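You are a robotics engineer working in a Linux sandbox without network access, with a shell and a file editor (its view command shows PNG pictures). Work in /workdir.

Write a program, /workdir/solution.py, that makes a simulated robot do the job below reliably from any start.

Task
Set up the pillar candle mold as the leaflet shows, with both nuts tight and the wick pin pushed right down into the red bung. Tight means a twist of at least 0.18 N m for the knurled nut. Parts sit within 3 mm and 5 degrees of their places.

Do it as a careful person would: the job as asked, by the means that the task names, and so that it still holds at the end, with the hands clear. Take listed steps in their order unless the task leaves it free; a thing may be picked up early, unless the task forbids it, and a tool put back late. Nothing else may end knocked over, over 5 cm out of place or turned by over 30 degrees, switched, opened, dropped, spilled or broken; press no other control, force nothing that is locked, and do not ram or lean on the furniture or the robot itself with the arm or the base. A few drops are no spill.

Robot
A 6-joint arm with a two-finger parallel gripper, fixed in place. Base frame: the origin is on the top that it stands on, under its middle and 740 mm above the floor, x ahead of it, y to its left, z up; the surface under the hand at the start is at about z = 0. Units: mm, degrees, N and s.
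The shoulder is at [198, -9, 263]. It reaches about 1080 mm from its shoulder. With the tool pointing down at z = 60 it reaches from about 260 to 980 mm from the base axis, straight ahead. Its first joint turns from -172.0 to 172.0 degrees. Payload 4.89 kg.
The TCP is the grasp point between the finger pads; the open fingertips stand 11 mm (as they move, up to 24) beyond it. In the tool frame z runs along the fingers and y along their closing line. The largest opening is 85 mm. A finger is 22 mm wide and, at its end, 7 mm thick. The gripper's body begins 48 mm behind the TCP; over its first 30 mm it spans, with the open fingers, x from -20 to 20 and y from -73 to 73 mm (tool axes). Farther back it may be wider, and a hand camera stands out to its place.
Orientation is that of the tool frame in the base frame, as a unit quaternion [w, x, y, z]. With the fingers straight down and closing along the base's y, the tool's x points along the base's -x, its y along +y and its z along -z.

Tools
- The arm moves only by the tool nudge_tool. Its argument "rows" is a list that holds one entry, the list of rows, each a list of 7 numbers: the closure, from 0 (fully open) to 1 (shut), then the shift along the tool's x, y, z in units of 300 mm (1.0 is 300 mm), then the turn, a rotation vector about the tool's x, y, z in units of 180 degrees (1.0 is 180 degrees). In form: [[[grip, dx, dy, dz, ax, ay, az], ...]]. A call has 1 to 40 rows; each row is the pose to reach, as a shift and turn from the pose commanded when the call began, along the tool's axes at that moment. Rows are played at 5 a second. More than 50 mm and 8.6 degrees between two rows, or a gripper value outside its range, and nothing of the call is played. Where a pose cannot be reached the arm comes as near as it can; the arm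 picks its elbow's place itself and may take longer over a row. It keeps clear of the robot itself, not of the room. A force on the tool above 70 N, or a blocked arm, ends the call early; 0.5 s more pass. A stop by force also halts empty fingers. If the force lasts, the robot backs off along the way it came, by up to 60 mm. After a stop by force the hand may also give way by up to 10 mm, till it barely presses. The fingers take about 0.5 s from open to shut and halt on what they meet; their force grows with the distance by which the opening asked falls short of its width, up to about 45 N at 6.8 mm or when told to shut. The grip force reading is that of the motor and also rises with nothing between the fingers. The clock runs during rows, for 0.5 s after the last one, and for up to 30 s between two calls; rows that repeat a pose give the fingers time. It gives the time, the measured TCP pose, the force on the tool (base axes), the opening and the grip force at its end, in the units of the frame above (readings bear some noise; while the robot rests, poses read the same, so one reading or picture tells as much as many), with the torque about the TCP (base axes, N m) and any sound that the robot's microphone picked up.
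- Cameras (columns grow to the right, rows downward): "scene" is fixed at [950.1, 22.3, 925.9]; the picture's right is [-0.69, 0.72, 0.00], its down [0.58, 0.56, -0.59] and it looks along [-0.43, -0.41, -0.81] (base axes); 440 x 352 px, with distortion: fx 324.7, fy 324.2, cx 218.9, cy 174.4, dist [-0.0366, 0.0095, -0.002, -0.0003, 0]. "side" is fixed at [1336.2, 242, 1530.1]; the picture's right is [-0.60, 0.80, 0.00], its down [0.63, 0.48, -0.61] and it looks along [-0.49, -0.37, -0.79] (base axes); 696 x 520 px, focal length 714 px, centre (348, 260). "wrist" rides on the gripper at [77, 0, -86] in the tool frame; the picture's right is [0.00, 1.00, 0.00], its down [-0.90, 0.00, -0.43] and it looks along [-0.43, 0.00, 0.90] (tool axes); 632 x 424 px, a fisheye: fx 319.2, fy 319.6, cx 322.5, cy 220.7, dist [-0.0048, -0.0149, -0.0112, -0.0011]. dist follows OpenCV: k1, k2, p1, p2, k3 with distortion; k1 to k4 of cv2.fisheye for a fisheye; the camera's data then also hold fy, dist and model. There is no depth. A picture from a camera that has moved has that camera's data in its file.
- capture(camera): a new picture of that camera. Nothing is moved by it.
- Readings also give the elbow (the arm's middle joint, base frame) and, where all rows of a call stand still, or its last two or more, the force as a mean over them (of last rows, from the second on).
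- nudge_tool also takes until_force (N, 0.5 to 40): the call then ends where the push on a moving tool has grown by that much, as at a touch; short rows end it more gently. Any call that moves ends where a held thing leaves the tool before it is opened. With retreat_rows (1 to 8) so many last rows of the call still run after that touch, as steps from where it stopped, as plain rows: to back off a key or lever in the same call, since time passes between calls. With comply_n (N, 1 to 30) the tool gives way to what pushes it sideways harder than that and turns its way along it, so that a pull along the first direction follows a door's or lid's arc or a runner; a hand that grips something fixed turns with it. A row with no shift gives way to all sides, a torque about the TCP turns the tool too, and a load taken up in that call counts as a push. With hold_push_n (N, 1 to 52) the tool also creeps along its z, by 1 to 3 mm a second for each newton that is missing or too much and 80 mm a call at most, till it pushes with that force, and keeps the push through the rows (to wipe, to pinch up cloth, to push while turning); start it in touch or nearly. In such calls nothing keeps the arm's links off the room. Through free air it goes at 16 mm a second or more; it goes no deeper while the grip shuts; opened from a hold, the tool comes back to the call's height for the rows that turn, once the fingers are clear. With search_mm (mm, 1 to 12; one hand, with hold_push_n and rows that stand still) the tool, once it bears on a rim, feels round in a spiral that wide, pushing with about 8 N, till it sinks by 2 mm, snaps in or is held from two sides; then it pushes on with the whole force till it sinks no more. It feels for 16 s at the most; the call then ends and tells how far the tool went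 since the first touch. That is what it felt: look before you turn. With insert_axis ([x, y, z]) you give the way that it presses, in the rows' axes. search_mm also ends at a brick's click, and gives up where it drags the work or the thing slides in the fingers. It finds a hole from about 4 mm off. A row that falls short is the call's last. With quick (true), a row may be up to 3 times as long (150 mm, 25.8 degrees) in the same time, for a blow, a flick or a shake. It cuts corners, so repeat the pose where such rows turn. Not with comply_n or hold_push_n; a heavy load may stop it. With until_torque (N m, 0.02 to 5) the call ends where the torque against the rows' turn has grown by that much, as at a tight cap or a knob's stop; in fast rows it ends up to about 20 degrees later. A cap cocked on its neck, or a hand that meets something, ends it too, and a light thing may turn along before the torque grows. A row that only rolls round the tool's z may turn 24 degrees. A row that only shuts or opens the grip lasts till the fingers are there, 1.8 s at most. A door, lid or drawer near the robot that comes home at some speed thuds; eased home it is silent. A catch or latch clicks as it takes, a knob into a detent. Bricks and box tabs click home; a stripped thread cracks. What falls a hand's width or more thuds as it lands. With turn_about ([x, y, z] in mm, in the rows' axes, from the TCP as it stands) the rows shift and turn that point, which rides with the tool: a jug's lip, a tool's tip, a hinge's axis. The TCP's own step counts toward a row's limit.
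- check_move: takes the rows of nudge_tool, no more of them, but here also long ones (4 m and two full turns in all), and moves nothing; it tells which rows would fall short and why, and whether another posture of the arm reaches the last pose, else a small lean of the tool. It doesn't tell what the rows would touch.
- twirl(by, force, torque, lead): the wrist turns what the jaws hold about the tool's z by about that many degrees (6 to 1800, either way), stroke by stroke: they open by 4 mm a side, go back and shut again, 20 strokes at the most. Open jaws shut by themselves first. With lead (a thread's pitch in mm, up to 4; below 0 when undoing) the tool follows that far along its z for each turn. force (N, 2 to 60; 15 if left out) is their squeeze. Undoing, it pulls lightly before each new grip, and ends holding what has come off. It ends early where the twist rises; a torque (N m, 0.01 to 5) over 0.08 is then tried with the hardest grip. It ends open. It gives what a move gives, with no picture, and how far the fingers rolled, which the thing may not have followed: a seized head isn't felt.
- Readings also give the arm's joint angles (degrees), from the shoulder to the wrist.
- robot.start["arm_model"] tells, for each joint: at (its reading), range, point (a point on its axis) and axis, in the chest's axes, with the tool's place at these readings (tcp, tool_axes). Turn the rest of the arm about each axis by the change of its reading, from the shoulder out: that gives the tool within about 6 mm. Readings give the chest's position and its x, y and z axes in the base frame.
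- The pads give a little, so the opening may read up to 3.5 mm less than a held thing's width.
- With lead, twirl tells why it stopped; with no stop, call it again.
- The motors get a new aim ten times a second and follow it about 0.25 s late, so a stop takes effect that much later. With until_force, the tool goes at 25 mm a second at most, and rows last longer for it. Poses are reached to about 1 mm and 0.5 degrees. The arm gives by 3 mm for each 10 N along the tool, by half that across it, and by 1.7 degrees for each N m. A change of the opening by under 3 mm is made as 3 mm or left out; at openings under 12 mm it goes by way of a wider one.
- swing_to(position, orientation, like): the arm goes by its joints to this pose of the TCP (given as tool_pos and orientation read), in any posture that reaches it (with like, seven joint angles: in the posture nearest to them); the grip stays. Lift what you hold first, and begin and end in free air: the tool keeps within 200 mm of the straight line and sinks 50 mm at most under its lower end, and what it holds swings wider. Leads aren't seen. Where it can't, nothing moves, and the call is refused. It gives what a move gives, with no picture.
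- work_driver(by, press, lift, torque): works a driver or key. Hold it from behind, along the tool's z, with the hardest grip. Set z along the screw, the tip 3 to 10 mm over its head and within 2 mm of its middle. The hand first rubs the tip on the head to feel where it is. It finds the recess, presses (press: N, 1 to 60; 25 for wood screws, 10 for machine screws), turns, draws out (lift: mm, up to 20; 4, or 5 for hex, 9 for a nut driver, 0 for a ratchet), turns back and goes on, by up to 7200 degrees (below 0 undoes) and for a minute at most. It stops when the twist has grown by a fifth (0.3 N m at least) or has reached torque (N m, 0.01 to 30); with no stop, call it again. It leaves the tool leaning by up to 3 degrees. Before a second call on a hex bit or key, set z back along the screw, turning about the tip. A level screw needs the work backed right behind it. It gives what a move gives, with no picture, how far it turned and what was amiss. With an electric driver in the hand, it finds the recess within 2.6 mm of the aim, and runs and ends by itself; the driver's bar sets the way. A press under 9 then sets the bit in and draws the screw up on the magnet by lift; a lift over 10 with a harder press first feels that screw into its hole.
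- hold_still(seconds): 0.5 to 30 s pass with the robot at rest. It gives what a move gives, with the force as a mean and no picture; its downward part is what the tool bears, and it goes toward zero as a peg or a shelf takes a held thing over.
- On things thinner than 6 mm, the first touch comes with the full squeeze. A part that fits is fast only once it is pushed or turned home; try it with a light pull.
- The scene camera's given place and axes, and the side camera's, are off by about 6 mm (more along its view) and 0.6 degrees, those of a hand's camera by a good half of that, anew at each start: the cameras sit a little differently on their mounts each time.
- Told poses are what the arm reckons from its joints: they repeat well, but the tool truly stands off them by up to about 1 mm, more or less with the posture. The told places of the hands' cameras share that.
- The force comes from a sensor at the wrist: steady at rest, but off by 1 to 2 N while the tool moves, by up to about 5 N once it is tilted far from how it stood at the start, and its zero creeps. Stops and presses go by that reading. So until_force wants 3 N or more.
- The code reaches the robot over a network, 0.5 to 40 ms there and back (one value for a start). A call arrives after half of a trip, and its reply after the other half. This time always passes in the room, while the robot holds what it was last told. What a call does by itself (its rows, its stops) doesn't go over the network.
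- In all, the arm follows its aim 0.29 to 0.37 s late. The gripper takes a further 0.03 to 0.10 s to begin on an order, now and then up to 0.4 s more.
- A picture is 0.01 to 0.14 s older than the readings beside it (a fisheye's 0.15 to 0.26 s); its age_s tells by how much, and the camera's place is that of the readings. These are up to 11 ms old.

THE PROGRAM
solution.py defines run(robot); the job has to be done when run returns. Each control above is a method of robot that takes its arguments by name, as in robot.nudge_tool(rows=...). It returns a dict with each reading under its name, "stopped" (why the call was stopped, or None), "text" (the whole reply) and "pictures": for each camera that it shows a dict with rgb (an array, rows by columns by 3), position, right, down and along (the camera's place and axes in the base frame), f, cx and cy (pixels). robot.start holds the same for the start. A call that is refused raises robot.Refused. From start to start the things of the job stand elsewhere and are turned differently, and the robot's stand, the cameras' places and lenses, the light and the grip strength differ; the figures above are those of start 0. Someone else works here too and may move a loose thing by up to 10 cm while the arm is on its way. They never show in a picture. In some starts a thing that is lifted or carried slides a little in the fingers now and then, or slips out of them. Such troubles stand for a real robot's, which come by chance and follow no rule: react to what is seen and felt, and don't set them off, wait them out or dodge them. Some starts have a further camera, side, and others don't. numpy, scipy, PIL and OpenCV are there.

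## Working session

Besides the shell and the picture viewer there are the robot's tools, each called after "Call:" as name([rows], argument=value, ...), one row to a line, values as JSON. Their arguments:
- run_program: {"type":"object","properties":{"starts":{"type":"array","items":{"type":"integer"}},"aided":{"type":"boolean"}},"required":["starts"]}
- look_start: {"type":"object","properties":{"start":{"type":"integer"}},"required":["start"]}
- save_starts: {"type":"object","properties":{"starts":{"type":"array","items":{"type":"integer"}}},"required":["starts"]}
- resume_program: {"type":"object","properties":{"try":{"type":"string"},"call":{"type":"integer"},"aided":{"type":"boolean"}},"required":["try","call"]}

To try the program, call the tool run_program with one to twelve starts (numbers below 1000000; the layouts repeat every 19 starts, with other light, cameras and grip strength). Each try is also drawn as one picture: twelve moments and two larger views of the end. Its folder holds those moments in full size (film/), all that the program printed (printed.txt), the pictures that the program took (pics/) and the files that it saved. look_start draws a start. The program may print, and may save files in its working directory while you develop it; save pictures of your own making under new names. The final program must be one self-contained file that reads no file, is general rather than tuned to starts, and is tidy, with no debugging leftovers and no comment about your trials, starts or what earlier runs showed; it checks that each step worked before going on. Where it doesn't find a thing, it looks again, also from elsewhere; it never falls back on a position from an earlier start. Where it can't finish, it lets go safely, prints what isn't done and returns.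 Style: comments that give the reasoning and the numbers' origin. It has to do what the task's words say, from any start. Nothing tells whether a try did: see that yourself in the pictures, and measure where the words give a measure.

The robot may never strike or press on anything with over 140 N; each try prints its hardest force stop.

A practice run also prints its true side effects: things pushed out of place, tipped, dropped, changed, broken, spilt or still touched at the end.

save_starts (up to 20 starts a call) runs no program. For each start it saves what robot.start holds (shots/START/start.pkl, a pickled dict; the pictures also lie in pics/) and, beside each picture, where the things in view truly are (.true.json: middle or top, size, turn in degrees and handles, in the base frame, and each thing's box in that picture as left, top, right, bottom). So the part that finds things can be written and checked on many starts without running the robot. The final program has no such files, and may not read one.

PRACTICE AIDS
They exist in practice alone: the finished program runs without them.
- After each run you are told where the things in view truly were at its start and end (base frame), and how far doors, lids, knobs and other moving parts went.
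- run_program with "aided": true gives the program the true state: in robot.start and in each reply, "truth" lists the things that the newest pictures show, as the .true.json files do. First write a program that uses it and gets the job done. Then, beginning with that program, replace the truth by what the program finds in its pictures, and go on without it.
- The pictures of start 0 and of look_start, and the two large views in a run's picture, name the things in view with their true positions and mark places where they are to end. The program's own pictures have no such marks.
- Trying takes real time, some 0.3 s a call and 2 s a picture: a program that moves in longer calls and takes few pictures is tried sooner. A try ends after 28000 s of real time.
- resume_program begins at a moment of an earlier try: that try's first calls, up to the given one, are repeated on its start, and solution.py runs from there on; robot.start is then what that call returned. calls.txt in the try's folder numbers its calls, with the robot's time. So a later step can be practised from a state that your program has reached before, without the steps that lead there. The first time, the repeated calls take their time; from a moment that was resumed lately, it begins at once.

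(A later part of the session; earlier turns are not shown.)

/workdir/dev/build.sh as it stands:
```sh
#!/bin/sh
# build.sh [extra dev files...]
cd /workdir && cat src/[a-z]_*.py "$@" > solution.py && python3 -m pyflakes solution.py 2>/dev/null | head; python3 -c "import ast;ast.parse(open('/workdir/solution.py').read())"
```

Call:
resume_program(try="054_start3007", call=762, aided=true)

```text
start 3007: the program ran to its end; ended at 1227 s after 55 calls; force stops 0; side effects: none; picture: runs/055_start3007/film.png
truly, at the start (base frame, mm): silicone bung middle [508.0, -227.0, 9.0], turned 178.0 degrees; clear mold tube middle [588.0, -313.0, 45.0], turned 100.0 degrees; pouring collar middle [722.0, -308.0, 11.0], turned -160.0 degrees; clamp bar middle [167.0, -261.0, 5.0], turned 53.0 degrees; wick pin middle [201.0, -415.0, 73.0], turned 180.0 degrees; knurled nut middle [291.0, -243.0, 8.0], turned 33.0 degrees; knurled nut middle [270.0, -369.0, 8.0], turned -172.0 degrees; leaflet middle [399.0, -555.0, 133.0], turned -180.0 degrees
truly, at the end (base frame, mm): silicone bung middle [400.0, -334.0, 17.0], turned 162.0 degrees; clear mold tube middle [400.0, -334.0, 57.0], turned 97.0 degrees; pouring collar middle [400.0, -334.0, 105.0], turned 174.0 degrees; clamp bar middle [400.0, -335.0, 121.0], turned 180.0 degrees; wick pin middle [400.0, -334.0, 80.0], turned -155.0 degrees; knurled nut middle [344.0, -334.0, 134.0], turned -40.0 degrees; knurled nut middle [456.0, -334.0, 134.0], turned -147.0 degrees; leaflet middle [399.0, -555.0, 133.0], turned -180.0 degrees
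not turned by 0.44 | -0.03:-0 0.14:-0 0.42:-0 0.38:-0 0.28:-0 0.18:-0 0.11:-0 0.02:-0 -0.10:-0 0.44:-0
not turned by 0.52 | 0.29:1 0.22:1 0.14:1 0.02:1 -0.06:1 0.20:1 0.52:3 0.37:4 0.26:4 0.21:4
```

Call:
resume_program(try="054_start3004", call=643, aided=true)

```text
start 3004: the program ran to its end; ended at 1186 s after 55 calls; force stops 0; side effects: none; picture: runs/056_start3004/film.png
truly, at the start (base frame, mm): silicone bung middle [548.0, -70.0, 9.0], turned -20.0 degrees; clear mold tube middle [667.0, -114.0, 45.0], turned 156.0 degrees; pouring collar middle [797.0, -244.0, 11.0], turned 112.0 degrees; clamp bar middle [363.0, -104.0, 5.0], turned 61.0 degrees; wick pin middle [301.0, -315.0, 73.0], turned 180.0 degrees; knurled nut middle [334.0, -216.0, 8.0], turned -23.0 degrees; knurled nut middle [273.0, -364.0, 8.0], turned 56.0 degrees; leaflet middle [550.0, -470.0, 133.0], turned 173.0 degrees
truly, at the end (base frame, mm): silicone bung middle [500.0, -235.0, 17.0], turned -55.0 degrees; clear mold tube middle [500.0, -235.0, 57.0], turned 138.0 degrees; pouring collar middle [500.0, -235.0, 105.0], turned 102.0 degrees; clamp bar middle [500.0, -235.0, 121.0], turned 0.0 degrees; wick pin middle [500.0, -235.0, 80.0], turned -161.0 degrees; knurled nut middle [556.0, -234.0, 134.0], turned 0.0 degrees; knurled nut middle [444.0, -234.0, 134.0], turned 29.0 degrees; leaflet middle [550.0, -470.0, 133.0], turned 173.0 degrees
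not turned by 0.42 | 0.37:-0 0.28:-0 0.21:-0 0.14:-0 0.06:-0 -0.05:-0 0.33:-0 0.42:1 0.32:1 0.28:1
not turned by 0.46 | 0.17:-0 0.46:-0 0.34:-0 0.27:1 0.18:1 0.12:1 0.02:1 -0.09:-0 0.46:1 0.38:1
```

Call:
resume_program(try="054_start3002", call=386, aided=true)

```text
start 3002: the program ran to its end; ended at 831 s after 39 calls; force stops 0; side effects: none; picture: runs/057_start3002/film.png
truly, at the start (base frame, mm): silicone bung middle [733.0, -241.0, 9.0], turned 62.0 degrees; clear mold tube middle [637.0, -203.0, 45.0], turned 74.0 degrees; pouring collar middle [787.0, -344.0, 11.0], turned -18.0 degrees; clamp bar middle [332.0, -263.0, 5.0], turned -173.0 degrees; wick pin middle [401.0, -415.0, 73.0], turned 180.0 degrees; knurled nut middle [483.0, -285.0, 8.0], turned 155.0 degrees; knurled nut middle [339.0, -407.0, 8.0], turned -27.0 degrees
truly, at the end (base frame, mm): silicone bung middle [599.0, -334.0, 17.0], turned -3.0 degrees; clear mold tube middle [599.0, -334.0, 57.0], turned 63.0 degrees; pouring collar middle [600.0, -334.0, 105.0], turned -18.0 degrees; clamp bar middle [600.0, -335.0, 121.0], turned 180.0 degrees; wick pin middle [599.0, -334.0, 80.0], turned -163.0 degrees; knurled nut middle [656.0, -334.0, 134.0], turned 122.0 degrees; knurled nut middle [544.0, -334.0, 134.0], turned -122.0 degrees; leaflet middle [666.0, -575.0, 133.0], turned 178.0 degrees
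turns at 0.69 | 0.57:4 0.69:6
not turned by 0.70 | 0.17:-0 0.04:-0 0.18:-0 0.70:-0 0.56:-0 0.45:1 0.36:1 0.24:1 0.13:1 -0.04:1
```

Call:
resume_program(try="054_start3003", call=462, aided=true)

```text
start 3003: the program ran to its end; ended at 935 s after 55 calls; force stops 0; side effects: none; picture: runs/058_start3003/film.png
truly, at the start (base frame, mm): silicone bung middle [699.0, -200.0, 9.0], turned -80.0 degrees; clear mold tube middle [640.0, -454.0, 45.0], turned 30.0 degrees; pouring collar middle [842.0, -253.0, 11.0], turned -167.0 degrees; clamp bar middle [470.0, -231.0, 5.0], turned 169.0 degrees; wick pin middle [401.0, -415.0, 73.0], turned 180.0 degrees; knurled nut middle [341.0, -375.0, 8.0], turned 70.0 degrees; knurled nut middle [333.0, -251.0, 8.0], turned 162.0 degrees
truly, at the end (base frame, mm): silicone bung middle [600.0, -334.0, 17.0], turned -105.0 degrees; clear mold tube middle [600.0, -334.0, 57.0], turned 40.0 degrees; pouring collar middle [600.0, -334.0, 105.0], turned -177.0 degrees; clamp bar middle [600.0, -334.0, 121.0], turned 179.0 degrees; wick pin middle [600.0, -334.0, 80.0], turned -160.0 degrees; knurled nut middle [544.0, -334.0, 134.0], turned -31.0 degrees; knurled nut middle [656.0, -334.0, 134.0], turned 163.0 degrees; leaflet middle [619.0, -622.0, 133.0], turned -180.0 degrees
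not turned by 0.45 | 0.12:-0 0.00:-0 0.21:-0 0.45:-0 0.38:-0 0.31:-0 0.26:-0 0.14:-0 0.06:-0 -0.04:-0
not turned by 0.52 | -0.02:-0 0.42:-0 0.46:-0 0.39:-0 0.30:-0 0.21:-0 0.13:-0 0.05:-0 -0.01:-0 0.52:-0
```

Call:
resume_program(try="054_start3005", call=391, aided=true)

```text
start 3005: the program ran to its end; ended at 873 s after 39 calls; force stops 0; side effects: none; picture: runs/059_start3005/film.png
truly, at the start (base frame, mm): silicone bung middle [743.0, -201.0, 9.0], turned 111.0 degrees; clear mold tube middle [500.0, -300.0, 45.0], turned 6.0 degrees; pouring collar middle [730.0, -304.0, 11.0], turned -133.0 degrees; clamp bar middle [569.0, -90.0, 5.0], turned -21.0 degrees; wick pin middle [401.0, -315.0, 73.0], turned 180.0 degrees; knurled nut middle [387.0, -240.0, 8.0], turned 112.0 degrees; knurled nut middle [335.0, -283.0, 8.0], turned 140.0 degrees; leaflet middle [580.0, -524.0, 133.0], turned 179.0 degrees
truly, at the end (base frame, mm): silicone bung middle [600.0, -234.0, 17.0], turned 73.0 degrees; clear mold tube middle [600.0, -235.0, 57.0], turned 55.0 degrees; pouring collar middle [600.0, -234.0, 105.0], turned -155.0 degrees; clamp bar middle [600.0, -234.0, 121.0], turned -1.0 degrees; wick pin middle [600.0, -234.0, 80.0], turned -169.0 degrees; knurled nut middle [656.0, -234.0, 134.0], turned -143.0 degrees; knurled nut middle [544.0, -234.0, 134.0], turned -152.0 degrees; leaflet middle [580.0, -524.0, 133.0], turned 179.0 degrees
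turns at 0.60 | 0.54:4 0.60:9
not turned by 0.68 | 0.00:-0 0.23:-0 0.68:-0 0.52:-0 0.43:-0 0.33:-0 0.20:-0 0.08:-0 -0.07:-0 0.49:1
```

Call:
resume_program(try="054_start3006", call=371, aided=true)

```text
start 3006: the program ran to its end; ended at 811 s after 51 calls; force stops 0; side effects: none; picture: runs/060_start3006/film.png
truly, at the start (base frame, mm): silicone bung middle [295.0, -351.0, 9.0], turned -97.0 degrees; clear mold tube middle [160.0, -659.0, 45.0], turned 43.0 degrees; pouring collar middle [191.0, -420.0, 11.0], turned -62.0 degrees; clamp bar middle [414.0, -781.0, 5.0], turned 89.0 degrees; wick pin middle [365.0, -749.0, 73.0], turned -90.0 degrees; knurled nut middle [286.0, -708.0, 8.0], turned -56.0 degrees; knurled nut middle [278.0, -919.0, 8.0], turned -128.0 degrees
truly, at the end (base frame, mm): silicone bung middle [285.0, -550.0, 17.0], turned -83.0 degrees; clear mold tube middle [285.0, -550.0, 57.0], turned 47.0 degrees; pouring collar middle [285.0, -550.0, 105.0], turned -66.0 degrees; clamp bar middle [285.0, -550.0, 121.0], turned 90.0 degrees; wick pin middle [285.0, -550.0, 80.0], turned -101.0 degrees; knurled nut middle [284.0, -494.0, 134.0], turned -88.0 degrees; knurled nut middle [284.0, -606.0, 134.0], turned 169.0 degrees; leaflet middle [566.0, -613.0, 133.0], turned -93.0 degrees
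turns at 0.58 | 0.37:-0 0.29:1 0.17:1 0.05:1 -0.04:1 0.18:1 0.56:3 0.58:9
not turned by 0.60 | -0.16:-0 0.60:-0 0.46:1 0.35:1 0.25:1 0.13:1 0.01:1 -0.13:1 0.23:1 0.52:1
```

Call:
resume_program(try="054_start3008", call=383, aided=true)

```text
start 3008: the program ran to its end; ended at 796 s after 49 calls; force stops 0; side effects: none; picture: runs/061_start3008/film.png
truly, at the start (base frame, mm): silicone bung middle [427.0, -218.0, 9.0], turned -89.0 degrees; clear mold tube middle [627.0, -164.0, 45.0], turned 141.0 degrees; pouring collar middle [525.0, -298.0, 11.0], turned -179.0 degrees; clamp bar middle [657.0, -436.0, 5.0], turned 163.0 degrees; wick pin middle [788.0, -343.0, 73.0], turned -45.0 degrees; knurled nut middle [665.0, -335.0, 8.0], turned -165.0 degrees; knurled nut middle [826.0, -542.0, 8.0], turned -7.0 degrees; leaflet middle [750.0, -56.0, 133.0], turned -50.0 degrees
truly, at the end (base frame, mm): silicone bung middle [590.0, -259.0, 17.0], turned -149.0 degrees; clear mold tube middle [590.0, -258.0, 57.0], turned 130.0 degrees; pouring collar middle [590.0, -258.0, 105.0], turned 120.0 degrees; clamp bar middle [590.0, -259.0, 121.0], turned 135.0 degrees; wick pin middle [590.0, -259.0, 80.0], turned -44.0 degrees; knurled nut middle [629.0, -298.0, 134.0], turned -32.0 degrees; knurled nut middle [550.0, -219.0, 134.0], turned 3.0 degrees; leaflet middle [750.0, -56.0, 133.0], turned -50.0 degrees
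not turned by 0.67 | 0.26:-0 0.13:-0 -0.01:-0 -0.02:-0 0.67:-0 0.57:1 0.46:1 0.31:1 0.20:1 0.09:1
turns at 0.44 | 0.43:2 0.32:2 0.19:2 0.11:2 -0.02:2 0.31:2 0.44:6
```

Call:
resume_program(try="054_start3009", call=433, aided=true)

```text
start 3009: the program ran to its end; ended at 891 s after 51 calls; force stops 0; side effects: none; picture: runs/062_start3009/film.png
truly, at the start (base frame, mm): silicone bung middle [684.0, -245.0, 9.0], turned 20.0 degrees; clear mold tube middle [863.0, -401.0, 45.0], turned -29.0 degrees; pouring collar middle [813.0, -237.0, 11.0], turned -134.0 degrees; clamp bar middle [582.0, -164.0, 5.0], turned 174.0 degrees; wick pin middle [401.0, -415.0, 73.0], turned 180.0 degrees; knurled nut middle [451.0, -345.0, 8.0], turned -95.0 degrees; knurled nut middle [318.0, -395.0, 8.0], turned -162.0 degrees; leaflet middle [536.0, -581.0, 133.0], turned 169.0 degrees
truly, at the end (base frame, mm): silicone bung middle [600.0, -334.0, 17.0], turned 44.0 degrees; clear mold tube middle [599.0, -334.0, 57.0], turned -26.0 degrees; pouring collar middle [599.0, -334.0, 105.0], turned -171.0 degrees; clamp bar middle [600.0, -334.0, 121.0], turned 180.0 degrees; wick pin middle [600.0, -334.0, 80.0], turned -163.0 degrees; knurled nut middle [544.0, -334.0, 134.0], turned 154.0 degrees; knurled nut middle [656.0, -334.0, 134.0], turned -142.0 degrees; leaflet middle [536.0, -581.0, 133.0], turned 169.0 degrees
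not turned by 0.56 | 0.02:-0 0.08:-0 0.56:-0 0.38:1 0.33:1 0.24:1 0.19:1 0.10:1 -0.04:1 0.39:1
turns at 0.47 | 0.50:4 0.36:4 0.35:4 0.25:4 0.13:4 0.04:4 -0.09:4 0.47:5
```

Call:
resume_program(try="054_start3010", call=522, aided=true)

```text
start 3010: the program ran to its end; ended at 997 s after 41 calls; force stops 0; side effects: none; picture: runs/063_start3010/film.png
truly, at the start (base frame, mm): silicone bung middle [738.0, -127.0, 9.0], turned 61.0 degrees; clear mold tube middle [513.0, -216.0, 45.0], turned -158.0 degrees; pouring collar middle [849.0, -133.0, 11.0], turned -50.0 degrees; clamp bar middle [307.0, -220.0, 5.0], turned -158.0 degrees; wick pin middle [351.0, -365.0, 73.0], turned 180.0 degrees; knurled nut middle [413.0, -233.0, 8.0], turned 105.0 degrees; knurled nut middle [244.0, -297.0, 8.0], turned 156.0 degrees
truly, at the end (base frame, mm): silicone bung middle [550.0, -285.0, 17.0], turned 27.0 degrees; clear mold tube middle [550.0, -284.0, 57.0], turned -128.0 degrees; pouring collar middle [549.0, -284.0, 105.0], turned -75.0 degrees; clamp bar middle [550.0, -284.0, 121.0], turned -180.0 degrees; wick pin middle [550.0, -284.0, 80.0], turned -161.0 degrees; knurled nut middle [606.0, -284.0, 134.0], turned 115.0 degrees; knurled nut middle [494.0, -284.0, 134.0], turned 123.0 degrees; leaflet middle [669.0, -479.0, 133.0], turned 171.0 degrees
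turns at 0.56 | -0.05:-0 0.54:1 0.56:6
not turned by 0.52 | 0.52:1 0.46:1 0.35:1 0.29:1 0.20:1 0.09:1 -0.07:1 0.44:1 0.47:1 0.39:1
```

Call:
resume_program(try="054_start3011", call=411, aided=true)

```text
start 3011: the program ran to its end; ended at 890 s after 45 calls; force stops 0; side effects: none; picture: runs/064_start3011/film.png
truly, at the start (base frame, mm): silicone bung middle [733.0, -187.0, 9.0], turned 103.0 degrees; clear mold tube middle [563.0, -408.0, 45.0], turned 167.0 degrees; pouring collar middle [768.0, -300.0, 11.0], turned 173.0 degrees; clamp bar middle [557.0, -217.0, 5.0], turned 154.0 degrees; wick pin middle [401.0, -415.0, 73.0], turned 180.0 degrees; knurled nut middle [433.0, -219.0, 8.0], turned 145.0 degrees; knurled nut middle [412.0, -318.0, 8.0], turned -175.0 degrees; leaflet middle [525.0, -611.0, 133.0], turned 177.0 degrees
truly, at the end (base frame, mm): silicone bung middle [600.0, -333.0, 17.0], turned 157.0 degrees; clear mold tube middle [600.0, -333.0, 57.0], turned 177.0 degrees; pouring collar middle [600.0, -334.0, 105.0], turned 162.0 degrees; clamp bar middle [600.0, -334.0, 121.0], turned 179.0 degrees; wick pin middle [600.0, -333.0, 80.0], turned -157.0 degrees; knurled nut middle [544.0, -334.0, 134.0], turned 80.0 degrees; knurled nut middle [656.0, -334.0, 134.0], turned -169.0 degrees; leaflet middle [525.0, -611.0, 133.0], turned 177.0 degrees
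not turned by 0.59 | 0.50:-0 0.42:-0 0.30:-0 0.23:1 0.12:-0 0.03:-0 0.24:1 0.59:1 0.47:1 0.38:1
turns at 0.65 | 0.12:-0 0.03:-0 0.20:-0 0.54:3 0.65:9
```

```bash
cd /workdir && cp solution.py tmp/meter_build.py && dev/build.sh && cmp solution.py runs/054_start3002/solution.py && echo restored
```

```text
restored
```

Call:
run_program(starts=[3012,3013,3014,3015,3016,3017,3018,3019,3020,51234,777001,90417])

```text
start 3012: the program ran to its end; ended at 1002 s after 531 calls; force stops 0; side effects: none; picture: runs/065_start3012/film.png
truly, at the start (base frame, mm): silicone bung middle [342.0, -412.0, 9.0], turned 90.0 degrees; clear mold tube middle [344.0, -228.0, 45.0], turned -28.0 degrees; pouring collar middle [590.0, -255.0, 11.0], turned 158.0 degrees; clamp bar middle [421.0, -515.0, 5.0], turned -51.0 degrees; wick pin middle [717.0, -413.0, 73.0], turned -45.0 degrees; knurled nut middle [683.0, -366.0, 8.0], turned -144.0 degrees; knurled nut middle [679.0, -574.0, 8.0], turned -9.0 degrees; leaflet middle [709.0, -113.0, 133.0], turned -43.0 degrees
truly, at the end (base frame, mm): silicone bung middle [519.0, -329.0, 17.0], turned 149.0 degrees; clear mold tube middle [519.0, -330.0, 57.0], turned -19.0 degrees; pouring collar middle [519.0, -329.0, 105.0], turned -143.0 degrees; clamp bar middle [519.0, -330.0, 121.0], turned -45.0 degrees; wick pin middle [519.0, -329.0, 80.0], turned -44.0 degrees; knurled nut middle [479.0, -290.0, 134.0], turned 57.0 degrees; knurled nut middle [559.0, -369.0, 134.0], turned -82.0 degrees; leaflet middle [709.0, -113.0, 133.0], turned -43.0 degrees

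start 3013: the program ran to its end; ended at 810 s after 401 calls; force stops 0; side effects: none; picture: runs/065_start3013/film.png
truly, at the start (base frame, mm): silicone bung middle [739.0, -335.0, 9.0], turned 14.0 degrees; clear mold tube middle [643.0, -324.0, 45.0], turned 90.0 degrees; pouring collar middle [533.0, -182.0, 11.0], turned -61.0 degrees; clamp bar middle [336.0, -210.0, 5.0], turned 163.0 degrees; wick pin middle [301.0, -415.0, 73.0], turned 180.0 degrees; knurled nut middle [232.0, -290.0, 8.0], turned 69.0 degrees; knurled nut middle [137.0, -346.0, 8.0], turned 23.0 degrees
truly, at the end (base frame, mm): silicone bung middle [499.0, -334.0, 17.0], turned 148.0 degrees; clear mold tube middle [499.0, -333.0, 57.0], turned 90.0 degrees; pouring collar middle [499.0, -333.0, 105.0], turned -67.0 degrees; clamp bar middle [500.0, -335.0, 121.0], turned 180.0 degrees; wick pin middle [499.0, -334.0, 81.0], turned -150.0 degrees; knurled nut middle [556.0, -334.0, 134.0], turned 141.0 degrees; knurled nut middle [444.0, -334.0, 134.0], turned -7.0 degrees; leaflet middle [475.0, -601.0, 133.0], turned -173.0 degrees

start 3014: the program ran to its end; ended at 1120 s after 641 calls; force stops 0; side effects: none; picture: runs/065_start3014/film.png
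truly, at the start (base frame, mm): silicone bung middle [797.0, -179.0, 9.0], turned 57.0 degrees; clear mold tube middle [908.0, -321.0, 45.0], turned 164.0 degrees; pouring collar middle [814.0, -384.0, 11.0], turned -100.0 degrees; clamp bar middle [496.0, -256.0, 5.0], turned -6.0 degrees; wick pin middle [401.0, -415.0, 73.0], turned 180.0 degrees; knurled nut middle [464.0, -366.0, 8.0], turned 24.0 degrees; knurled nut middle [384.0, -315.0, 8.0], turned 44.0 degrees
truly, at the end (base frame, mm): silicone bung middle [601.0, -335.0, 17.0], turned 22.0 degrees; clear mold tube middle [601.0, -334.0, 57.0], turned 169.0 degrees; pouring collar middle [601.0, -334.0, 105.0], turned -101.0 degrees; clamp bar middle [600.0, -333.0, 121.0], turned 0.0 degrees; wick pin middle [600.0, -334.0, 81.0], turned -161.0 degrees; knurled nut middle [656.0, -334.0, 134.0], turned -61.0 degrees; knurled nut middle [544.0, -334.0, 134.0], turned 6.0 degrees; leaflet middle [574.0, -630.0, 133.0], turned 180.0 degrees

start 3015: the program ran to its end; ended at 1170 s after 672 calls; force stops 0; side effects: none; picture: runs/065_start3015/film.png
truly, at the start (base frame, mm): silicone bung middle [184.0, -433.0, 9.0], turned 113.0 degrees; clear mold tube middle [483.0, -346.0, 45.0], turned -146.0 degrees; pouring collar middle [361.0, -365.0, 11.0], turned -126.0 degrees; clamp bar middle [151.0, -601.0, 5.0], turned 146.0 degrees; wick pin middle [415.0, -799.0, 73.0], turned -90.0 degrees; knurled nut middle [415.0, -714.0, 8.0], turned 96.0 degrees; knurled nut middle [250.0, -913.0, 8.0], turned -171.0 degrees; leaflet middle [573.0, -654.0, 133.0], turned -91.0 degrees
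truly, at the end (base frame, mm): silicone bung middle [334.0, -600.0, 17.0], turned 138.0 degrees; clear mold tube middle [334.0, -600.0, 57.0], turned -164.0 degrees; pouring collar middle [334.0, -600.0, 105.0], turned -138.0 degrees; clamp bar middle [334.0, -600.0, 121.0], turned 90.0 degrees; wick pin middle [334.0, -600.0, 80.0], turned -81.0 degrees; knurled nut middle [334.0, -544.0, 134.0], turned 138.0 degrees; knurled nut middle [334.0, -656.0, 134.0], turned 114.0 degrees; leaflet middle [573.0, -654.0, 133.0], turned -91.0 degrees

start 3016: the program ran to its end; ended at 787 s after 376 calls; force stops 0; side effects: none; picture: runs/065_start3016/film.png
truly, at the start (base frame, mm): silicone bung middle [571.0, -321.0, 9.0], turned -47.0 degrees; clear mold tube middle [495.0, -46.0, 45.0], turned -77.0 degrees; pouring collar middle [445.0, -263.0, 11.0], turned 31.0 degrees; clamp bar middle [569.0, -184.0, 5.0], turned -41.0 degrees; wick pin middle [859.0, -272.0, 73.0], turned -45.0 degrees; knurled nut middle [963.0, -282.0, 8.0], turned 100.0 degrees; knurled nut middle [810.0, -352.0, 8.0], turned 156.0 degrees
truly, at the end (base frame, mm): silicone bung middle [661.0, -188.0, 17.0], turned -17.0 degrees; clear mold tube middle [661.0, -188.0, 57.0], turned -83.0 degrees; pouring collar middle [661.0, -188.0, 105.0], turned 46.0 degrees; clamp bar middle [661.0, -188.0, 121.0], turned -45.0 degrees; wick pin middle [661.0, -188.0, 80.0], turned -41.0 degrees; knurled nut middle [700.0, -228.0, 134.0], turned -16.0 degrees; knurled nut middle [621.0, -149.0, 134.0], turned 143.0 degrees; leaflet middle [831.0, -33.0, 133.0], turned -52.0 degrees

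start 3017: the program ran to its end; ended at 1131 s after 666 calls; force stops 0; side effects: none; picture: runs/065_start3017/film.png
truly, at the start (base frame, mm): silicone bung middle [757.0, -270.0, 9.0], turned 89.0 degrees; clear mold tube middle [968.0, -130.0, 45.0], turned -136.0 degrees; pouring collar middle [758.0, -83.0, 11.0], turned 131.0 degrees; clamp bar middle [492.0, -135.0, 5.0], turned 25.0 degrees; wick pin middle [401.0, -365.0, 73.0], turned 180.0 degrees; knurled nut middle [385.0, -284.0, 8.0], turned -23.0 degrees; knurled nut middle [453.0, -347.0, 8.0], turned 21.0 degrees; leaflet middle [505.0, -541.0, 133.0], turned 180.0 degrees
truly, at the end (base frame, mm): silicone bung middle [600.0, -285.0, 17.0], turned 61.0 degrees; clear mold tube middle [600.0, -285.0, 57.0], turned -141.0 degrees; pouring collar middle [599.0, -285.0, 105.0], turned 111.0 degrees; clamp bar middle [599.0, -284.0, 121.0], turned -1.0 degrees; wick pin middle [600.0, -284.0, 81.0], turned -162.0 degrees; knurled nut middle [544.0, -284.0, 134.0], turned -76.0 degrees; knurled nut middle [656.0, -284.0, 134.0], turned 14.0 degrees; leaflet middle [505.0, -541.0, 133.0], turned 180.0 degrees

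start 3018: the program ran to its end; ended at 1040 s after 593 calls; force stops 0; side effects: none; picture: runs/065_start3018/film.png
truly, at the start (base frame, mm): silicone bung middle [503.0, -115.0, 9.0], turned -11.0 degrees; clear mold tube middle [448.0, -2.0, 45.0], turned 21.0 degrees; pouring collar middle [691.0, -114.0, 11.0], turned 26.0 degrees; clamp bar middle [675.0, -410.0, 5.0], turned -61.0 degrees; wick pin middle [859.0, -272.0, 73.0], turned -45.0 degrees; knurled nut middle [601.0, -335.0, 8.0], turned 28.0 degrees; knurled nut middle [752.0, -329.0, 8.0], turned 148.0 degrees; leaflet middle [788.0, 22.0, 133.0], turned -48.0 degrees
truly, at the end (base frame, mm): silicone bung middle [661.0, -188.0, 17.0], turned -2.0 degrees; clear mold tube middle [661.0, -188.0, 57.0], turned 6.0 degrees; pouring collar middle [661.0, -188.0, 105.0], turned -28.0 degrees; clamp bar middle [661.0, -188.0, 121.0], turned -45.0 degrees; wick pin middle [661.0, -188.0, 80.0], turned -40.0 degrees; knurled nut middle [700.0, -228.0, 134.0], turned -26.0 degrees; knurled nut middle [621.0, -149.0, 134.0], turned 172.0 degrees; leaflet middle [788.0, 22.0, 133.0], turned -48.0 degrees

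start 3019: the program ran to its end; ended at 892 s after 462 calls; force stops 0; side effects: none; picture: runs/065_start3019/film.png
truly, at the start (base frame, mm): silicone bung middle [899.0, -223.0, 9.0], turned 74.0 degrees; clear mold tube middle [620.0, -445.0, 45.0], turned -61.0 degrees; pouring collar middle [752.0, -423.0, 11.0], turned -167.0 degrees; clamp bar middle [469.0, -238.0, 5.0], turned 6.0 degrees; wick pin middle [401.0, -415.0, 73.0], turned 180.0 degrees; knurled nut middle [534.0, -439.0, 8.0], turned 145.0 degrees; knurled nut middle [309.0, -287.0, 8.0], turned -177.0 degrees
truly, at the end (base frame, mm): silicone bung middle [599.0, -333.0, 17.0], turned 38.0 degrees; clear mold tube middle [599.0, -333.0, 57.0], turned -52.0 degrees; pouring collar middle [599.0, -334.0, 105.0], turned -167.0 degrees; clamp bar middle [600.0, -334.0, 121.0], turned 0.0 degrees; wick pin middle [599.0, -334.0, 80.0], turned -161.0 degrees; knurled nut middle [656.0, -334.0, 134.0], turned 170.0 degrees; knurled nut middle [544.0, -334.0, 134.0], turned 135.0 degrees; leaflet middle [577.0, -628.0, 133.0], turned 179.0 degrees

start 3020: the program ran to its end; ended at 848 s after 454 calls; force stops 0; side effects: none; picture: runs/065_start3020/film.png
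truly, at the start (base frame, mm): silicone bung middle [459.0, -281.0, 9.0], turned 57.0 degrees; clear mold tube middle [273.0, -75.0, 45.0], turned -69.0 degrees; pouring collar middle [530.0, -42.0, 11.0], turned 93.0 degrees; clamp bar middle [556.0, -353.0, 5.0], turned -15.0 degrees; wick pin middle [788.0, -272.0, 73.0], turned -45.0 degrees; knurled nut middle [687.0, -264.0, 8.0], turned 69.0 degrees; knurled nut middle [809.0, -377.0, 8.0], turned 157.0 degrees
truly, at the end (base frame, mm): silicone bung middle [589.0, -189.0, 17.0], turned 97.0 degrees; clear mold tube middle [589.0, -188.0, 57.0], turned -85.0 degrees; pouring collar middle [589.0, -188.0, 105.0], turned 57.0 degrees; clamp bar middle [590.0, -188.0, 121.0], turned -46.0 degrees; wick pin middle [589.0, -188.0, 81.0], turned -41.0 degrees; knurled nut middle [629.0, -228.0, 134.0], turned -20.0 degrees; knurled nut middle [550.0, -149.0, 134.0], turned 180.0 degrees; leaflet middle [859.0, -56.0, 133.0], turned -46.0 degrees

start 51234: the program ran to its end; ended at 812 s after 405 calls; force stops 0; side effects: none; picture: runs/065_start51234/film.png
truly, at the start (base frame, mm): silicone bung middle [342.0, -412.0, 9.0], turned 90.0 degrees; clear mold tube middle [344.0, -228.0, 45.0], turned -28.0 degrees; pouring collar middle [590.0, -255.0, 11.0], turned 158.0 degrees; clamp bar middle [421.0, -515.0, 5.0], turned -51.0 degrees; wick pin middle [717.0, -413.0, 73.0], turned -45.0 degrees; knurled nut middle [683.0, -366.0, 8.0], turned -144.0 degrees; knurled nut middle [679.0, -574.0, 8.0], turned -9.0 degrees; leaflet middle [709.0, -113.0, 133.0], turned -43.0 degrees
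truly, at the end (base frame, mm): silicone bung middle [519.0, -328.0, 17.0], turned 136.0 degrees; clear mold tube middle [519.0, -328.0, 57.0], turned -19.0 degrees; pouring collar middle [519.0, -328.0, 105.0], turned -143.0 degrees; clamp bar middle [520.0, -329.0, 121.0], turned -45.0 degrees; wick pin middle [519.0, -329.0, 80.0], turned -44.0 degrees; knurled nut middle [479.0, -290.0, 134.0], turned -112.0 degrees; knurled nut middle [559.0, -369.0, 134.0], turned -73.0 degrees; leaflet middle [709.0, -113.0, 133.0], turned -43.0 degrees

start 777001: the program ran to its end; ended at 797 s after 418 calls; force stops 0; side effects: none; picture: runs/065_start777001/film.png
truly, at the start (base frame, mm): silicone bung middle [757.0, -270.0, 9.0], turned 89.0 degrees; clear mold tube middle [968.0, -130.0, 45.0], turned -136.0 degrees; pouring collar middle [758.0, -83.0, 11.0], turned 131.0 degrees; clamp bar middle [492.0, -135.0, 5.0], turned 25.0 degrees; wick pin middle [401.0, -365.0, 73.0], turned 180.0 degrees; knurled nut middle [385.0, -284.0, 8.0], turned -23.0 degrees; knurled nut middle [453.0, -347.0, 8.0], turned 21.0 degrees; leaflet middle [505.0, -541.0, 133.0], turned 180.0 degrees
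truly, at the end (base frame, mm): silicone bung middle [599.0, -283.0, 17.0], turned 63.0 degrees; clear mold tube middle [599.0, -283.0, 57.0], turned -141.0 degrees; pouring collar middle [598.0, -283.0, 105.0], turned 110.0 degrees; clamp bar middle [599.0, -284.0, 121.0], turned -1.0 degrees; wick pin middle [599.0, -284.0, 80.0], turned -160.0 degrees; knurled nut middle [544.0, -284.0, 134.0], turned -73.0 degrees; knurled nut middle [656.0, -284.0, 134.0], turned 15.0 degrees; leaflet middle [505.0, -541.0, 133.0], turned 180.0 degrees

start 90417: the program ran to its end; ended at 815 s after 398 calls; force stops 0; side effects: none; picture: runs/065_start90417/film.png
truly, at the start (base frame, mm): silicone bung middle [757.0, -270.0, 9.0], turned 89.0 degrees; clear mold tube middle [968.0, -130.0, 45.0], turned -136.0 degrees; pouring collar middle [758.0, -83.0, 11.0], turned 131.0 degrees; clamp bar middle [492.0, -135.0, 5.0], turned 25.0 degrees; wick pin middle [401.0, -365.0, 73.0], turned 180.0 degrees; knurled nut middle [385.0, -284.0, 8.0], turned -23.0 degrees; knurled nut middle [453.0, -347.0, 8.0], turned 21.0 degrees
truly, at the end (base frame, mm): silicone bung middle [600.0, -284.0, 17.0], turned 64.0 degrees; clear mold tube middle [600.0, -284.0, 57.0], turned -141.0 degrees; pouring collar middle [600.0, -284.0, 105.0], turned 111.0 degrees; clamp bar middle [600.0, -285.0, 121.0], turned 0.0 degrees; wick pin middle [600.0, -284.0, 80.0], turned -161.0 degrees; knurled nut middle [544.0, -284.0, 134.0], turned -73.0 degrees; knurled nut middle [656.0, -284.0, 134.0], turned 20.0 degrees; leaflet middle [505.0, -541.0, 133.0], turned 180.0 degrees
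```

```bash
cd /workdir; for d in runs/054* runs/065*; do echo $d printed=$(wc -c < $d/printed.txt) last=$(tail -1 $d/calls.txt | cut -d' ' -f1) captures=$(grep -c capture $d/calls.txt) twirl1=$(grep -m1 twirl $d/calls.txt | cut -d' ' -f2) ; done; ls runs/065_start3015/pics | head -8; ls runs/065_start3015/pics | wc -l; cp tmp/meter_build.py solution.py
```

```text
runs/054_start3002 printed=0 last=386 captures=42 twirl1=326.8
runs/054_start3003 printed=0 last=462 captures=45 twirl1=346.2
runs/054_start3004 printed=0 last=643 captures=42 twirl1=337.9
runs/054_start3005 printed=0 last=391 captures=42 twirl1=351.8
runs/054_start3006 printed=0 last=371 captures=42 twirl1=324.5
runs/054_start3007 printed=0 last=762 captures=90 twirl1=616.4
runs/054_start3008 printed=0 last=383 captures=42 twirl1=308.4
runs/054_start3009 printed=0 last=433 captures=51 twirl1=367.2
runs/054_start3010 printed=0 last=522 captures=60 twirl1=424.2
runs/054_start3011 printed=0 last=411 captures=55 twirl1=389.5
runs/065_start3012 printed=0 last=531 captures=42 twirl1=327.9
runs/065_start3013 printed=0 last=401 captures=50 twirl1=361.6
runs/065_start3014 printed=0 last=641 captures=44 twirl1=330.7
runs/065_start3015 printed=0 last=672 captures=60 twirl1=385.7
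runs/065_start3016 printed=0 last=376 captures=42 twirl1=327.4
runs/065_start3017 printed=0 last=666 captures=42 twirl1=326.9
runs/065_start3018 printed=0 last=593 captures=42 twirl1=309.7
runs/065_start3019 printed=0 last=462 captures=58 twirl1=415.4
runs/065_start3020 printed=0 last=454 captures=53 twirl1=342.0
runs/065_start51234 printed=0 last=405 captures=45 twirl1=334.4
runs/065_start777001 printed=0 last=418 captures=42 twirl1=315.4
runs/065_start90417 printed=0 last=398 captures=42 twirl1=332.2
000_scene.json
000_scene.png
000_side.json
000_side.png
000_wrist.json
000_wrist.png
003_wrist.json
003_wrist.png
126
```

```bash
cd /workdir && cat > dev/searches.py <<'E'
import glob,json,sys,cv2,numpy as np
tiles=[]
for run in sys.argv[1:]:
    fs=sorted(glob.glob(f'runs/{run}/pics/*_wrist.json'),key=lambda f:int(f.split('/')[-1].split('_')[0]))
    J=[json.load(open(f)) for f in fs]; z=[j['position'][2] for j in J]; al=[j['along'][2] for j in J]
    # the search's look-outs: tool at z=260, pitched by 8 degrees
    hit=[i for i in range(9,len(z)) if abs(z[i]-356)<4 and abs(al[i]+0.953)<0.01]
    first=[i for i in hit if i-1 not in hit]
    print(run,[fs[i].split('/')[-1][:3] for i in first])
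    for i in first:
        row=[]
        for k in (i-1,i+3):
            im=cv2.resize(cv2.imread(fs[k].replace('.json','.png')),(316,212)); cv2.putText(im,run[9:]+' '+fs[k].split('/')[-1][:3],(4,16),0,.5,(0,255,255),1); row.append(im)
        tiles.append(np.hstack(row))
if len(tiles)%2: tiles.append(0*tiles[0])
cv2.imwrite('tmp/searches.png',np.vstack([np.hstack(tiles[i:i+2]) for i in range(0,len(tiles),2)]))
E
python3 - <<'E'
import glob,json
fs=sorted(glob.glob('/workdir/runs/065_start3013/pics/*_wrist.json'))
print([(round(json.load(open(f))['position'][2]),round(json.load(open(f))['along'][2],3)) for f in fs])
E
```

```text
[(447, -0.903), (436, -0.953), (427, -0.955), (426, -0.953), (276, -0.901), (276, -0.902), (276, -0.902), (276, -0.902), (224, -0.904), (145, -0.904), (115, -0.904), (356, -0.953), (356, -0.953), (197, -0.904), (197, -0.902), (196, -0.901), (223, -0.902), (145, -0.902), (114, -0.901), (269, -0.903), (142, -0.903), (270, -0.902), (215, -0.902), (161, -0.902), (315, -0.903), (199, -0.903), (225, -0.902), (146, -0.902), (115, -0.902), (271, -0.903), (230, -0.903), (223, -0.902), (141, -0.902), (112, -0.902), (268, -0.902), (268, -0.902), (225, -0.903), (147, -0.903), (115, -0.903), (270, -0.903), (267, -0.903), (225, -0.902), (147, -0.903), (115, -0.903), (269, -0.901), (267, -0.901), (340, -0.905), (273, -0.903), (230, -0.902), (378, -0.902), (361, -0.902)]
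```

Call:
resume_program(try="065_start3014", call=641, aided=true)

```text
start 3014: the program ran to its end; ended at 1153 s after 41 calls; force stops 0; side effects: none; picture: runs/066_start3014/film.png
truly, at the start (base frame, mm): silicone bung middle [797.0, -179.0, 9.0], turned 57.0 degrees; clear mold tube middle [908.0, -321.0, 45.0], turned 164.0 degrees; pouring collar middle [814.0, -384.0, 11.0], turned -100.0 degrees; clamp bar middle [496.0, -256.0, 5.0], turned -6.0 degrees; wick pin middle [401.0, -415.0, 73.0], turned 180.0 degrees; knurled nut middle [464.0, -366.0, 8.0], turned 24.0 degrees; knurled nut middle [384.0, -315.0, 8.0], turned 44.0 degrees
truly, at the end (base frame, mm): silicone bung middle [601.0, -335.0, 17.0], turned 22.0 degrees; clear mold tube middle [601.0, -334.0, 57.0], turned 169.0 degrees; pouring collar middle [601.0, -334.0, 105.0], turned -101.0 degrees; clamp bar middle [600.0, -333.0, 121.0], turned 0.0 degrees; wick pin middle [600.0, -334.0, 81.0], turned -161.0 degrees; knurled nut middle [656.0, -334.0, 134.0], turned -67.0 degrees; knurled nut middle [544.0, -334.0, 134.0], turned 6.0 degrees; leaflet middle [574.0, -630.0, 133.0], turned 180.0 degrees
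turns at 0.43 | -0.09:-0 0.46:-0 0.43:6
not turned by 0.42 | 0.16:-0 0.09:-0 -0.01:-0 -0.08:-0 0.42:-0 0.39:-0 0.28:-0 0.21:-0 0.17:-0 0.07:-0
```

Call:
resume_program(try="065_start3015", call=672, aided=true)

```text
start 3015: the program ran to its end; ended at 1217 s after 55 calls; force stops 0; side effects: none; picture: runs/067_start3015/film.png
truly, at the start (base frame, mm): silicone bung middle [184.0, -433.0, 9.0], turned 113.0 degrees; clear mold tube middle [483.0, -346.0, 45.0], turned -146.0 degrees; pouring collar middle [361.0, -365.0, 11.0], turned -126.0 degrees; clamp bar middle [151.0, -601.0, 5.0], turned 146.0 degrees; wick pin middle [415.0, -799.0, 73.0], turned -90.0 degrees; knurled nut middle [415.0, -714.0, 8.0], turned 96.0 degrees; knurled nut middle [250.0, -913.0, 8.0], turned -171.0 degrees; leaflet middle [573.0, -654.0, 133.0], turned -91.0 degrees
truly, at the end (base frame, mm): silicone bung middle [334.0, -600.0, 17.0], turned 138.0 degrees; clear mold tube middle [334.0, -600.0, 57.0], turned -164.0 degrees; pouring collar middle [334.0, -600.0, 105.0], turned -138.0 degrees; clamp bar middle [334.0, -600.0, 121.0], turned 90.0 degrees; wick pin middle [334.0, -600.0, 80.0], turned -81.0 degrees; knurled nut middle [334.0, -544.0, 134.0], turned 135.0 degrees; knurled nut middle [334.0, -656.0, 134.0], turned 114.0 degrees; leaflet middle [573.0, -654.0, 133.0], turned -91.0 degrees
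not turned by 0.49 | 0.49:1 0.37:1 0.31:1 0.20:1 0.11:1 -0.02:1 -0.07:1 0.22:1 0.47:3 0.34:3
not turned by 0.51 | 0.07:-0 -0.01:-0 -0.13:-0 0.51:-0 0.39:-0 0.32:-0 0.22:-0 0.12:-0 0.04:-0 -0.06:-0
```

Call:
resume_program(try="065_start3016", call=376, aided=true)

```text
start 3016: the program ran to its end; ended at 823 s after 39 calls; force stops 0; side effects: none; picture: runs/068_start3016/film.png
truly, at the start (base frame, mm): silicone bung middle [571.0, -321.0, 9.0], turned -47.0 degrees; clear mold tube middle [495.0, -46.0, 45.0], turned -77.0 degrees; pouring collar middle [445.0, -263.0, 11.0], turned 31.0 degrees; clamp bar middle [569.0, -184.0, 5.0], turned -41.0 degrees; wick pin middle [859.0, -272.0, 73.0], turned -45.0 degrees; knurled nut middle [963.0, -282.0, 8.0], turned 100.0 degrees; knurled nut middle [810.0, -352.0, 8.0], turned 156.0 degrees
truly, at the end (base frame, mm): silicone bung middle [661.0, -188.0, 17.0], turned -17.0 degrees; clear mold tube middle [661.0, -188.0, 57.0], turned -83.0 degrees; pouring collar middle [661.0, -188.0, 105.0], turned 46.0 degrees; clamp bar middle [661.0, -188.0, 121.0], turned -45.0 degrees; wick pin middle [661.0, -188.0, 80.0], turned -41.0 degrees; knurled nut middle [700.0, -228.0, 134.0], turned -17.0 degrees; knurled nut middle [621.0, -149.0, 134.0], turned 134.0 degrees; leaflet middle [831.0, -33.0, 133.0], turned -52.0 degrees
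not turned by 0.60 | 0.15:-0 0.05:-0 0.13:-0 0.60:-0 0.53:1 0.41:1 0.32:1 0.22:1 0.11:1 -0.05:1
turns at 0.67 | 0.56:4 0.67:9
```

Call:
resume_program(try="065_start3017", call=666, aided=true)

```text
start 3017: the program ran to its end; ended at 1174 s after 55 calls; force stops 0; side effects: none; picture: runs/069_start3017/film.png
truly, at the start (base frame, mm): silicone bung middle [757.0, -270.0, 9.0], turned 89.0 degrees; clear mold tube middle [968.0, -130.0, 45.0], turned -136.0 degrees; pouring collar middle [758.0, -83.0, 11.0], turned 131.0 degrees; clamp bar middle [492.0, -135.0, 5.0], turned 25.0 degrees; wick pin middle [401.0, -365.0, 73.0], turned 180.0 degrees; knurled nut middle [385.0, -284.0, 8.0], turned -23.0 degrees; knurled nut middle [453.0, -347.0, 8.0], turned 21.0 degrees; leaflet middle [505.0, -541.0, 133.0], turned 180.0 degrees
truly, at the end (base frame, mm): silicone bung middle [600.0, -285.0, 17.0], turned 61.0 degrees; clear mold tube middle [600.0, -285.0, 57.0], turned -141.0 degrees; pouring collar middle [599.0, -285.0, 105.0], turned 111.0 degrees; clamp bar middle [599.0, -284.0, 121.0], turned -1.0 degrees; wick pin middle [600.0, -285.0, 81.0], turned -162.0 degrees; knurled nut middle [544.0, -284.0, 134.0], turned -76.0 degrees; knurled nut middle [656.0, -284.0, 134.0], turned 12.0 degrees; leaflet middle [505.0, -541.0, 133.0], turned 180.0 degrees
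not turned by 0.41 | 0.10:-0 0.00:-0 -0.07:-0 0.35:-0 0.41:-0 0.32:-0 0.25:-0 0.16:-0 0.06:-0 0.01:-0
not turned by 0.43 | 0.18:1 0.10:1 0.03:1 -0.12:1 0.43:1 0.35:2 0.27:3 0.23:3 0.16:3 0.10:3
```

Call:
resume_program(try="065_start3018", call=593, aided=true)

```text
start 3018: the program ran to its end; ended at 1075 s after 43 calls; force stops 0; side effects: none; picture: runs/070_start3018/film.png
truly, at the start (base frame, mm): silicone bung middle [503.0, -115.0, 9.0], turned -11.0 degrees; clear mold tube middle [448.0, -2.0, 45.0], turned 21.0 degrees; pouring collar middle [691.0, -114.0, 11.0], turned 26.0 degrees; clamp bar middle [675.0, -410.0, 5.0], turned -61.0 degrees; wick pin middle [859.0, -272.0, 73.0], turned -45.0 degrees; knurled nut middle [601.0, -335.0, 8.0], turned 28.0 degrees; knurled nut middle [752.0, -329.0, 8.0], turned 148.0 degrees; leaflet middle [788.0, 22.0, 133.0], turned -48.0 degrees
truly, at the end (base frame, mm): silicone bung middle [661.0, -188.0, 17.0], turned -2.0 degrees; clear mold tube middle [661.0, -188.0, 57.0], turned 6.0 degrees; pouring collar middle [661.0, -188.0, 105.0], turned -27.0 degrees; clamp bar middle [661.0, -188.0, 121.0], turned -45.0 degrees; wick pin middle [661.0, -188.0, 80.0], turned -40.0 degrees; knurled nut middle [700.0, -228.0, 134.0], turned -27.0 degrees; knurled nut middle [621.0, -149.0, 134.0], turned 167.0 degrees; leaflet middle [788.0, 22.0, 133.0], turned -48.0 degrees
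not turned by 0.39 | 0.22:-0 0.13:-0 0.06:-0 -0.01:-0 0.29:-0 0.39:1 0.34:1 0.26:1 0.20:1 0.10:1
turns at 0.41 | 0.04:-0 -0.08:-0 0.46:-0 0.41:5
```

Call:
resume_program(try="065_start3019", call=462, aided=true)

```text
start 3019: the program ran to its end; ended at 925 s after 39 calls; force stops 0; side effects: none; picture: runs/071_start3019/film.png
truly, at the start (base frame, mm): silicone bung middle [899.0, -223.0, 9.0], turned 74.0 degrees; clear mold tube middle [620.0, -445.0, 45.0], turned -61.0 degrees; pouring collar middle [752.0, -423.0, 11.0], turned -167.0 degrees; clamp bar middle [469.0, -238.0, 5.0], turned 6.0 degrees; wick pin middle [401.0, -415.0, 73.0], turned 180.0 degrees; knurled nut middle [534.0, -439.0, 8.0], turned 145.0 degrees; knurled nut middle [309.0, -287.0, 8.0], turned -177.0 degrees
truly, at the end (base frame, mm): silicone bung middle [599.0, -333.0, 17.0], turned 38.0 degrees; clear mold tube middle [599.0, -333.0, 57.0], turned -52.0 degrees; pouring collar middle [599.0, -334.0, 105.0], turned -168.0 degrees; clamp bar middle [600.0, -334.0, 121.0], turned 0.0 degrees; wick pin middle [599.0, -334.0, 80.0], turned -161.0 degrees; knurled nut middle [656.0, -334.0, 134.0], turned 164.0 degrees; knurled nut middle [544.0, -334.0, 134.0], turned 135.0 degrees; leaflet middle [577.0, -628.0, 133.0], turned 179.0 degrees
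turns at 0.53 | 0.47:-0 0.53:6
not turned by 0.58 | 0.30:-0 0.21:-0 0.07:-0 -0.05:-0 -0.16:-0 0.58:-0 0.44:-0 0.37:-0 0.26:-0 0.15:-0
```

```bash
cd /workdir; cmp solution.py tmp/meter_build.py && echo "meter build in place"; ls runs | tail -8; python3 dev/searches.py 065_start3013 065_start3015 065_start3019 065_start3020 054_start3007 054_start3009 054_start3010 054_start3011
```

```text
meter build in place
065_start777001
065_start90417
066_start3014
067_start3015
068_start3016
069_start3017
070_start3018
071_start3019
065_start3013 ['043']
065_start3015 ['155', '306']
065_start3019 ['187', '226']
065_start3020 ['321']
054_start3007 ['085', '116', '305', '337', '419', '492']
054_start3009 ['144']
054_start3010 ['144', '179']
054_start3011 ['025', '036']
```

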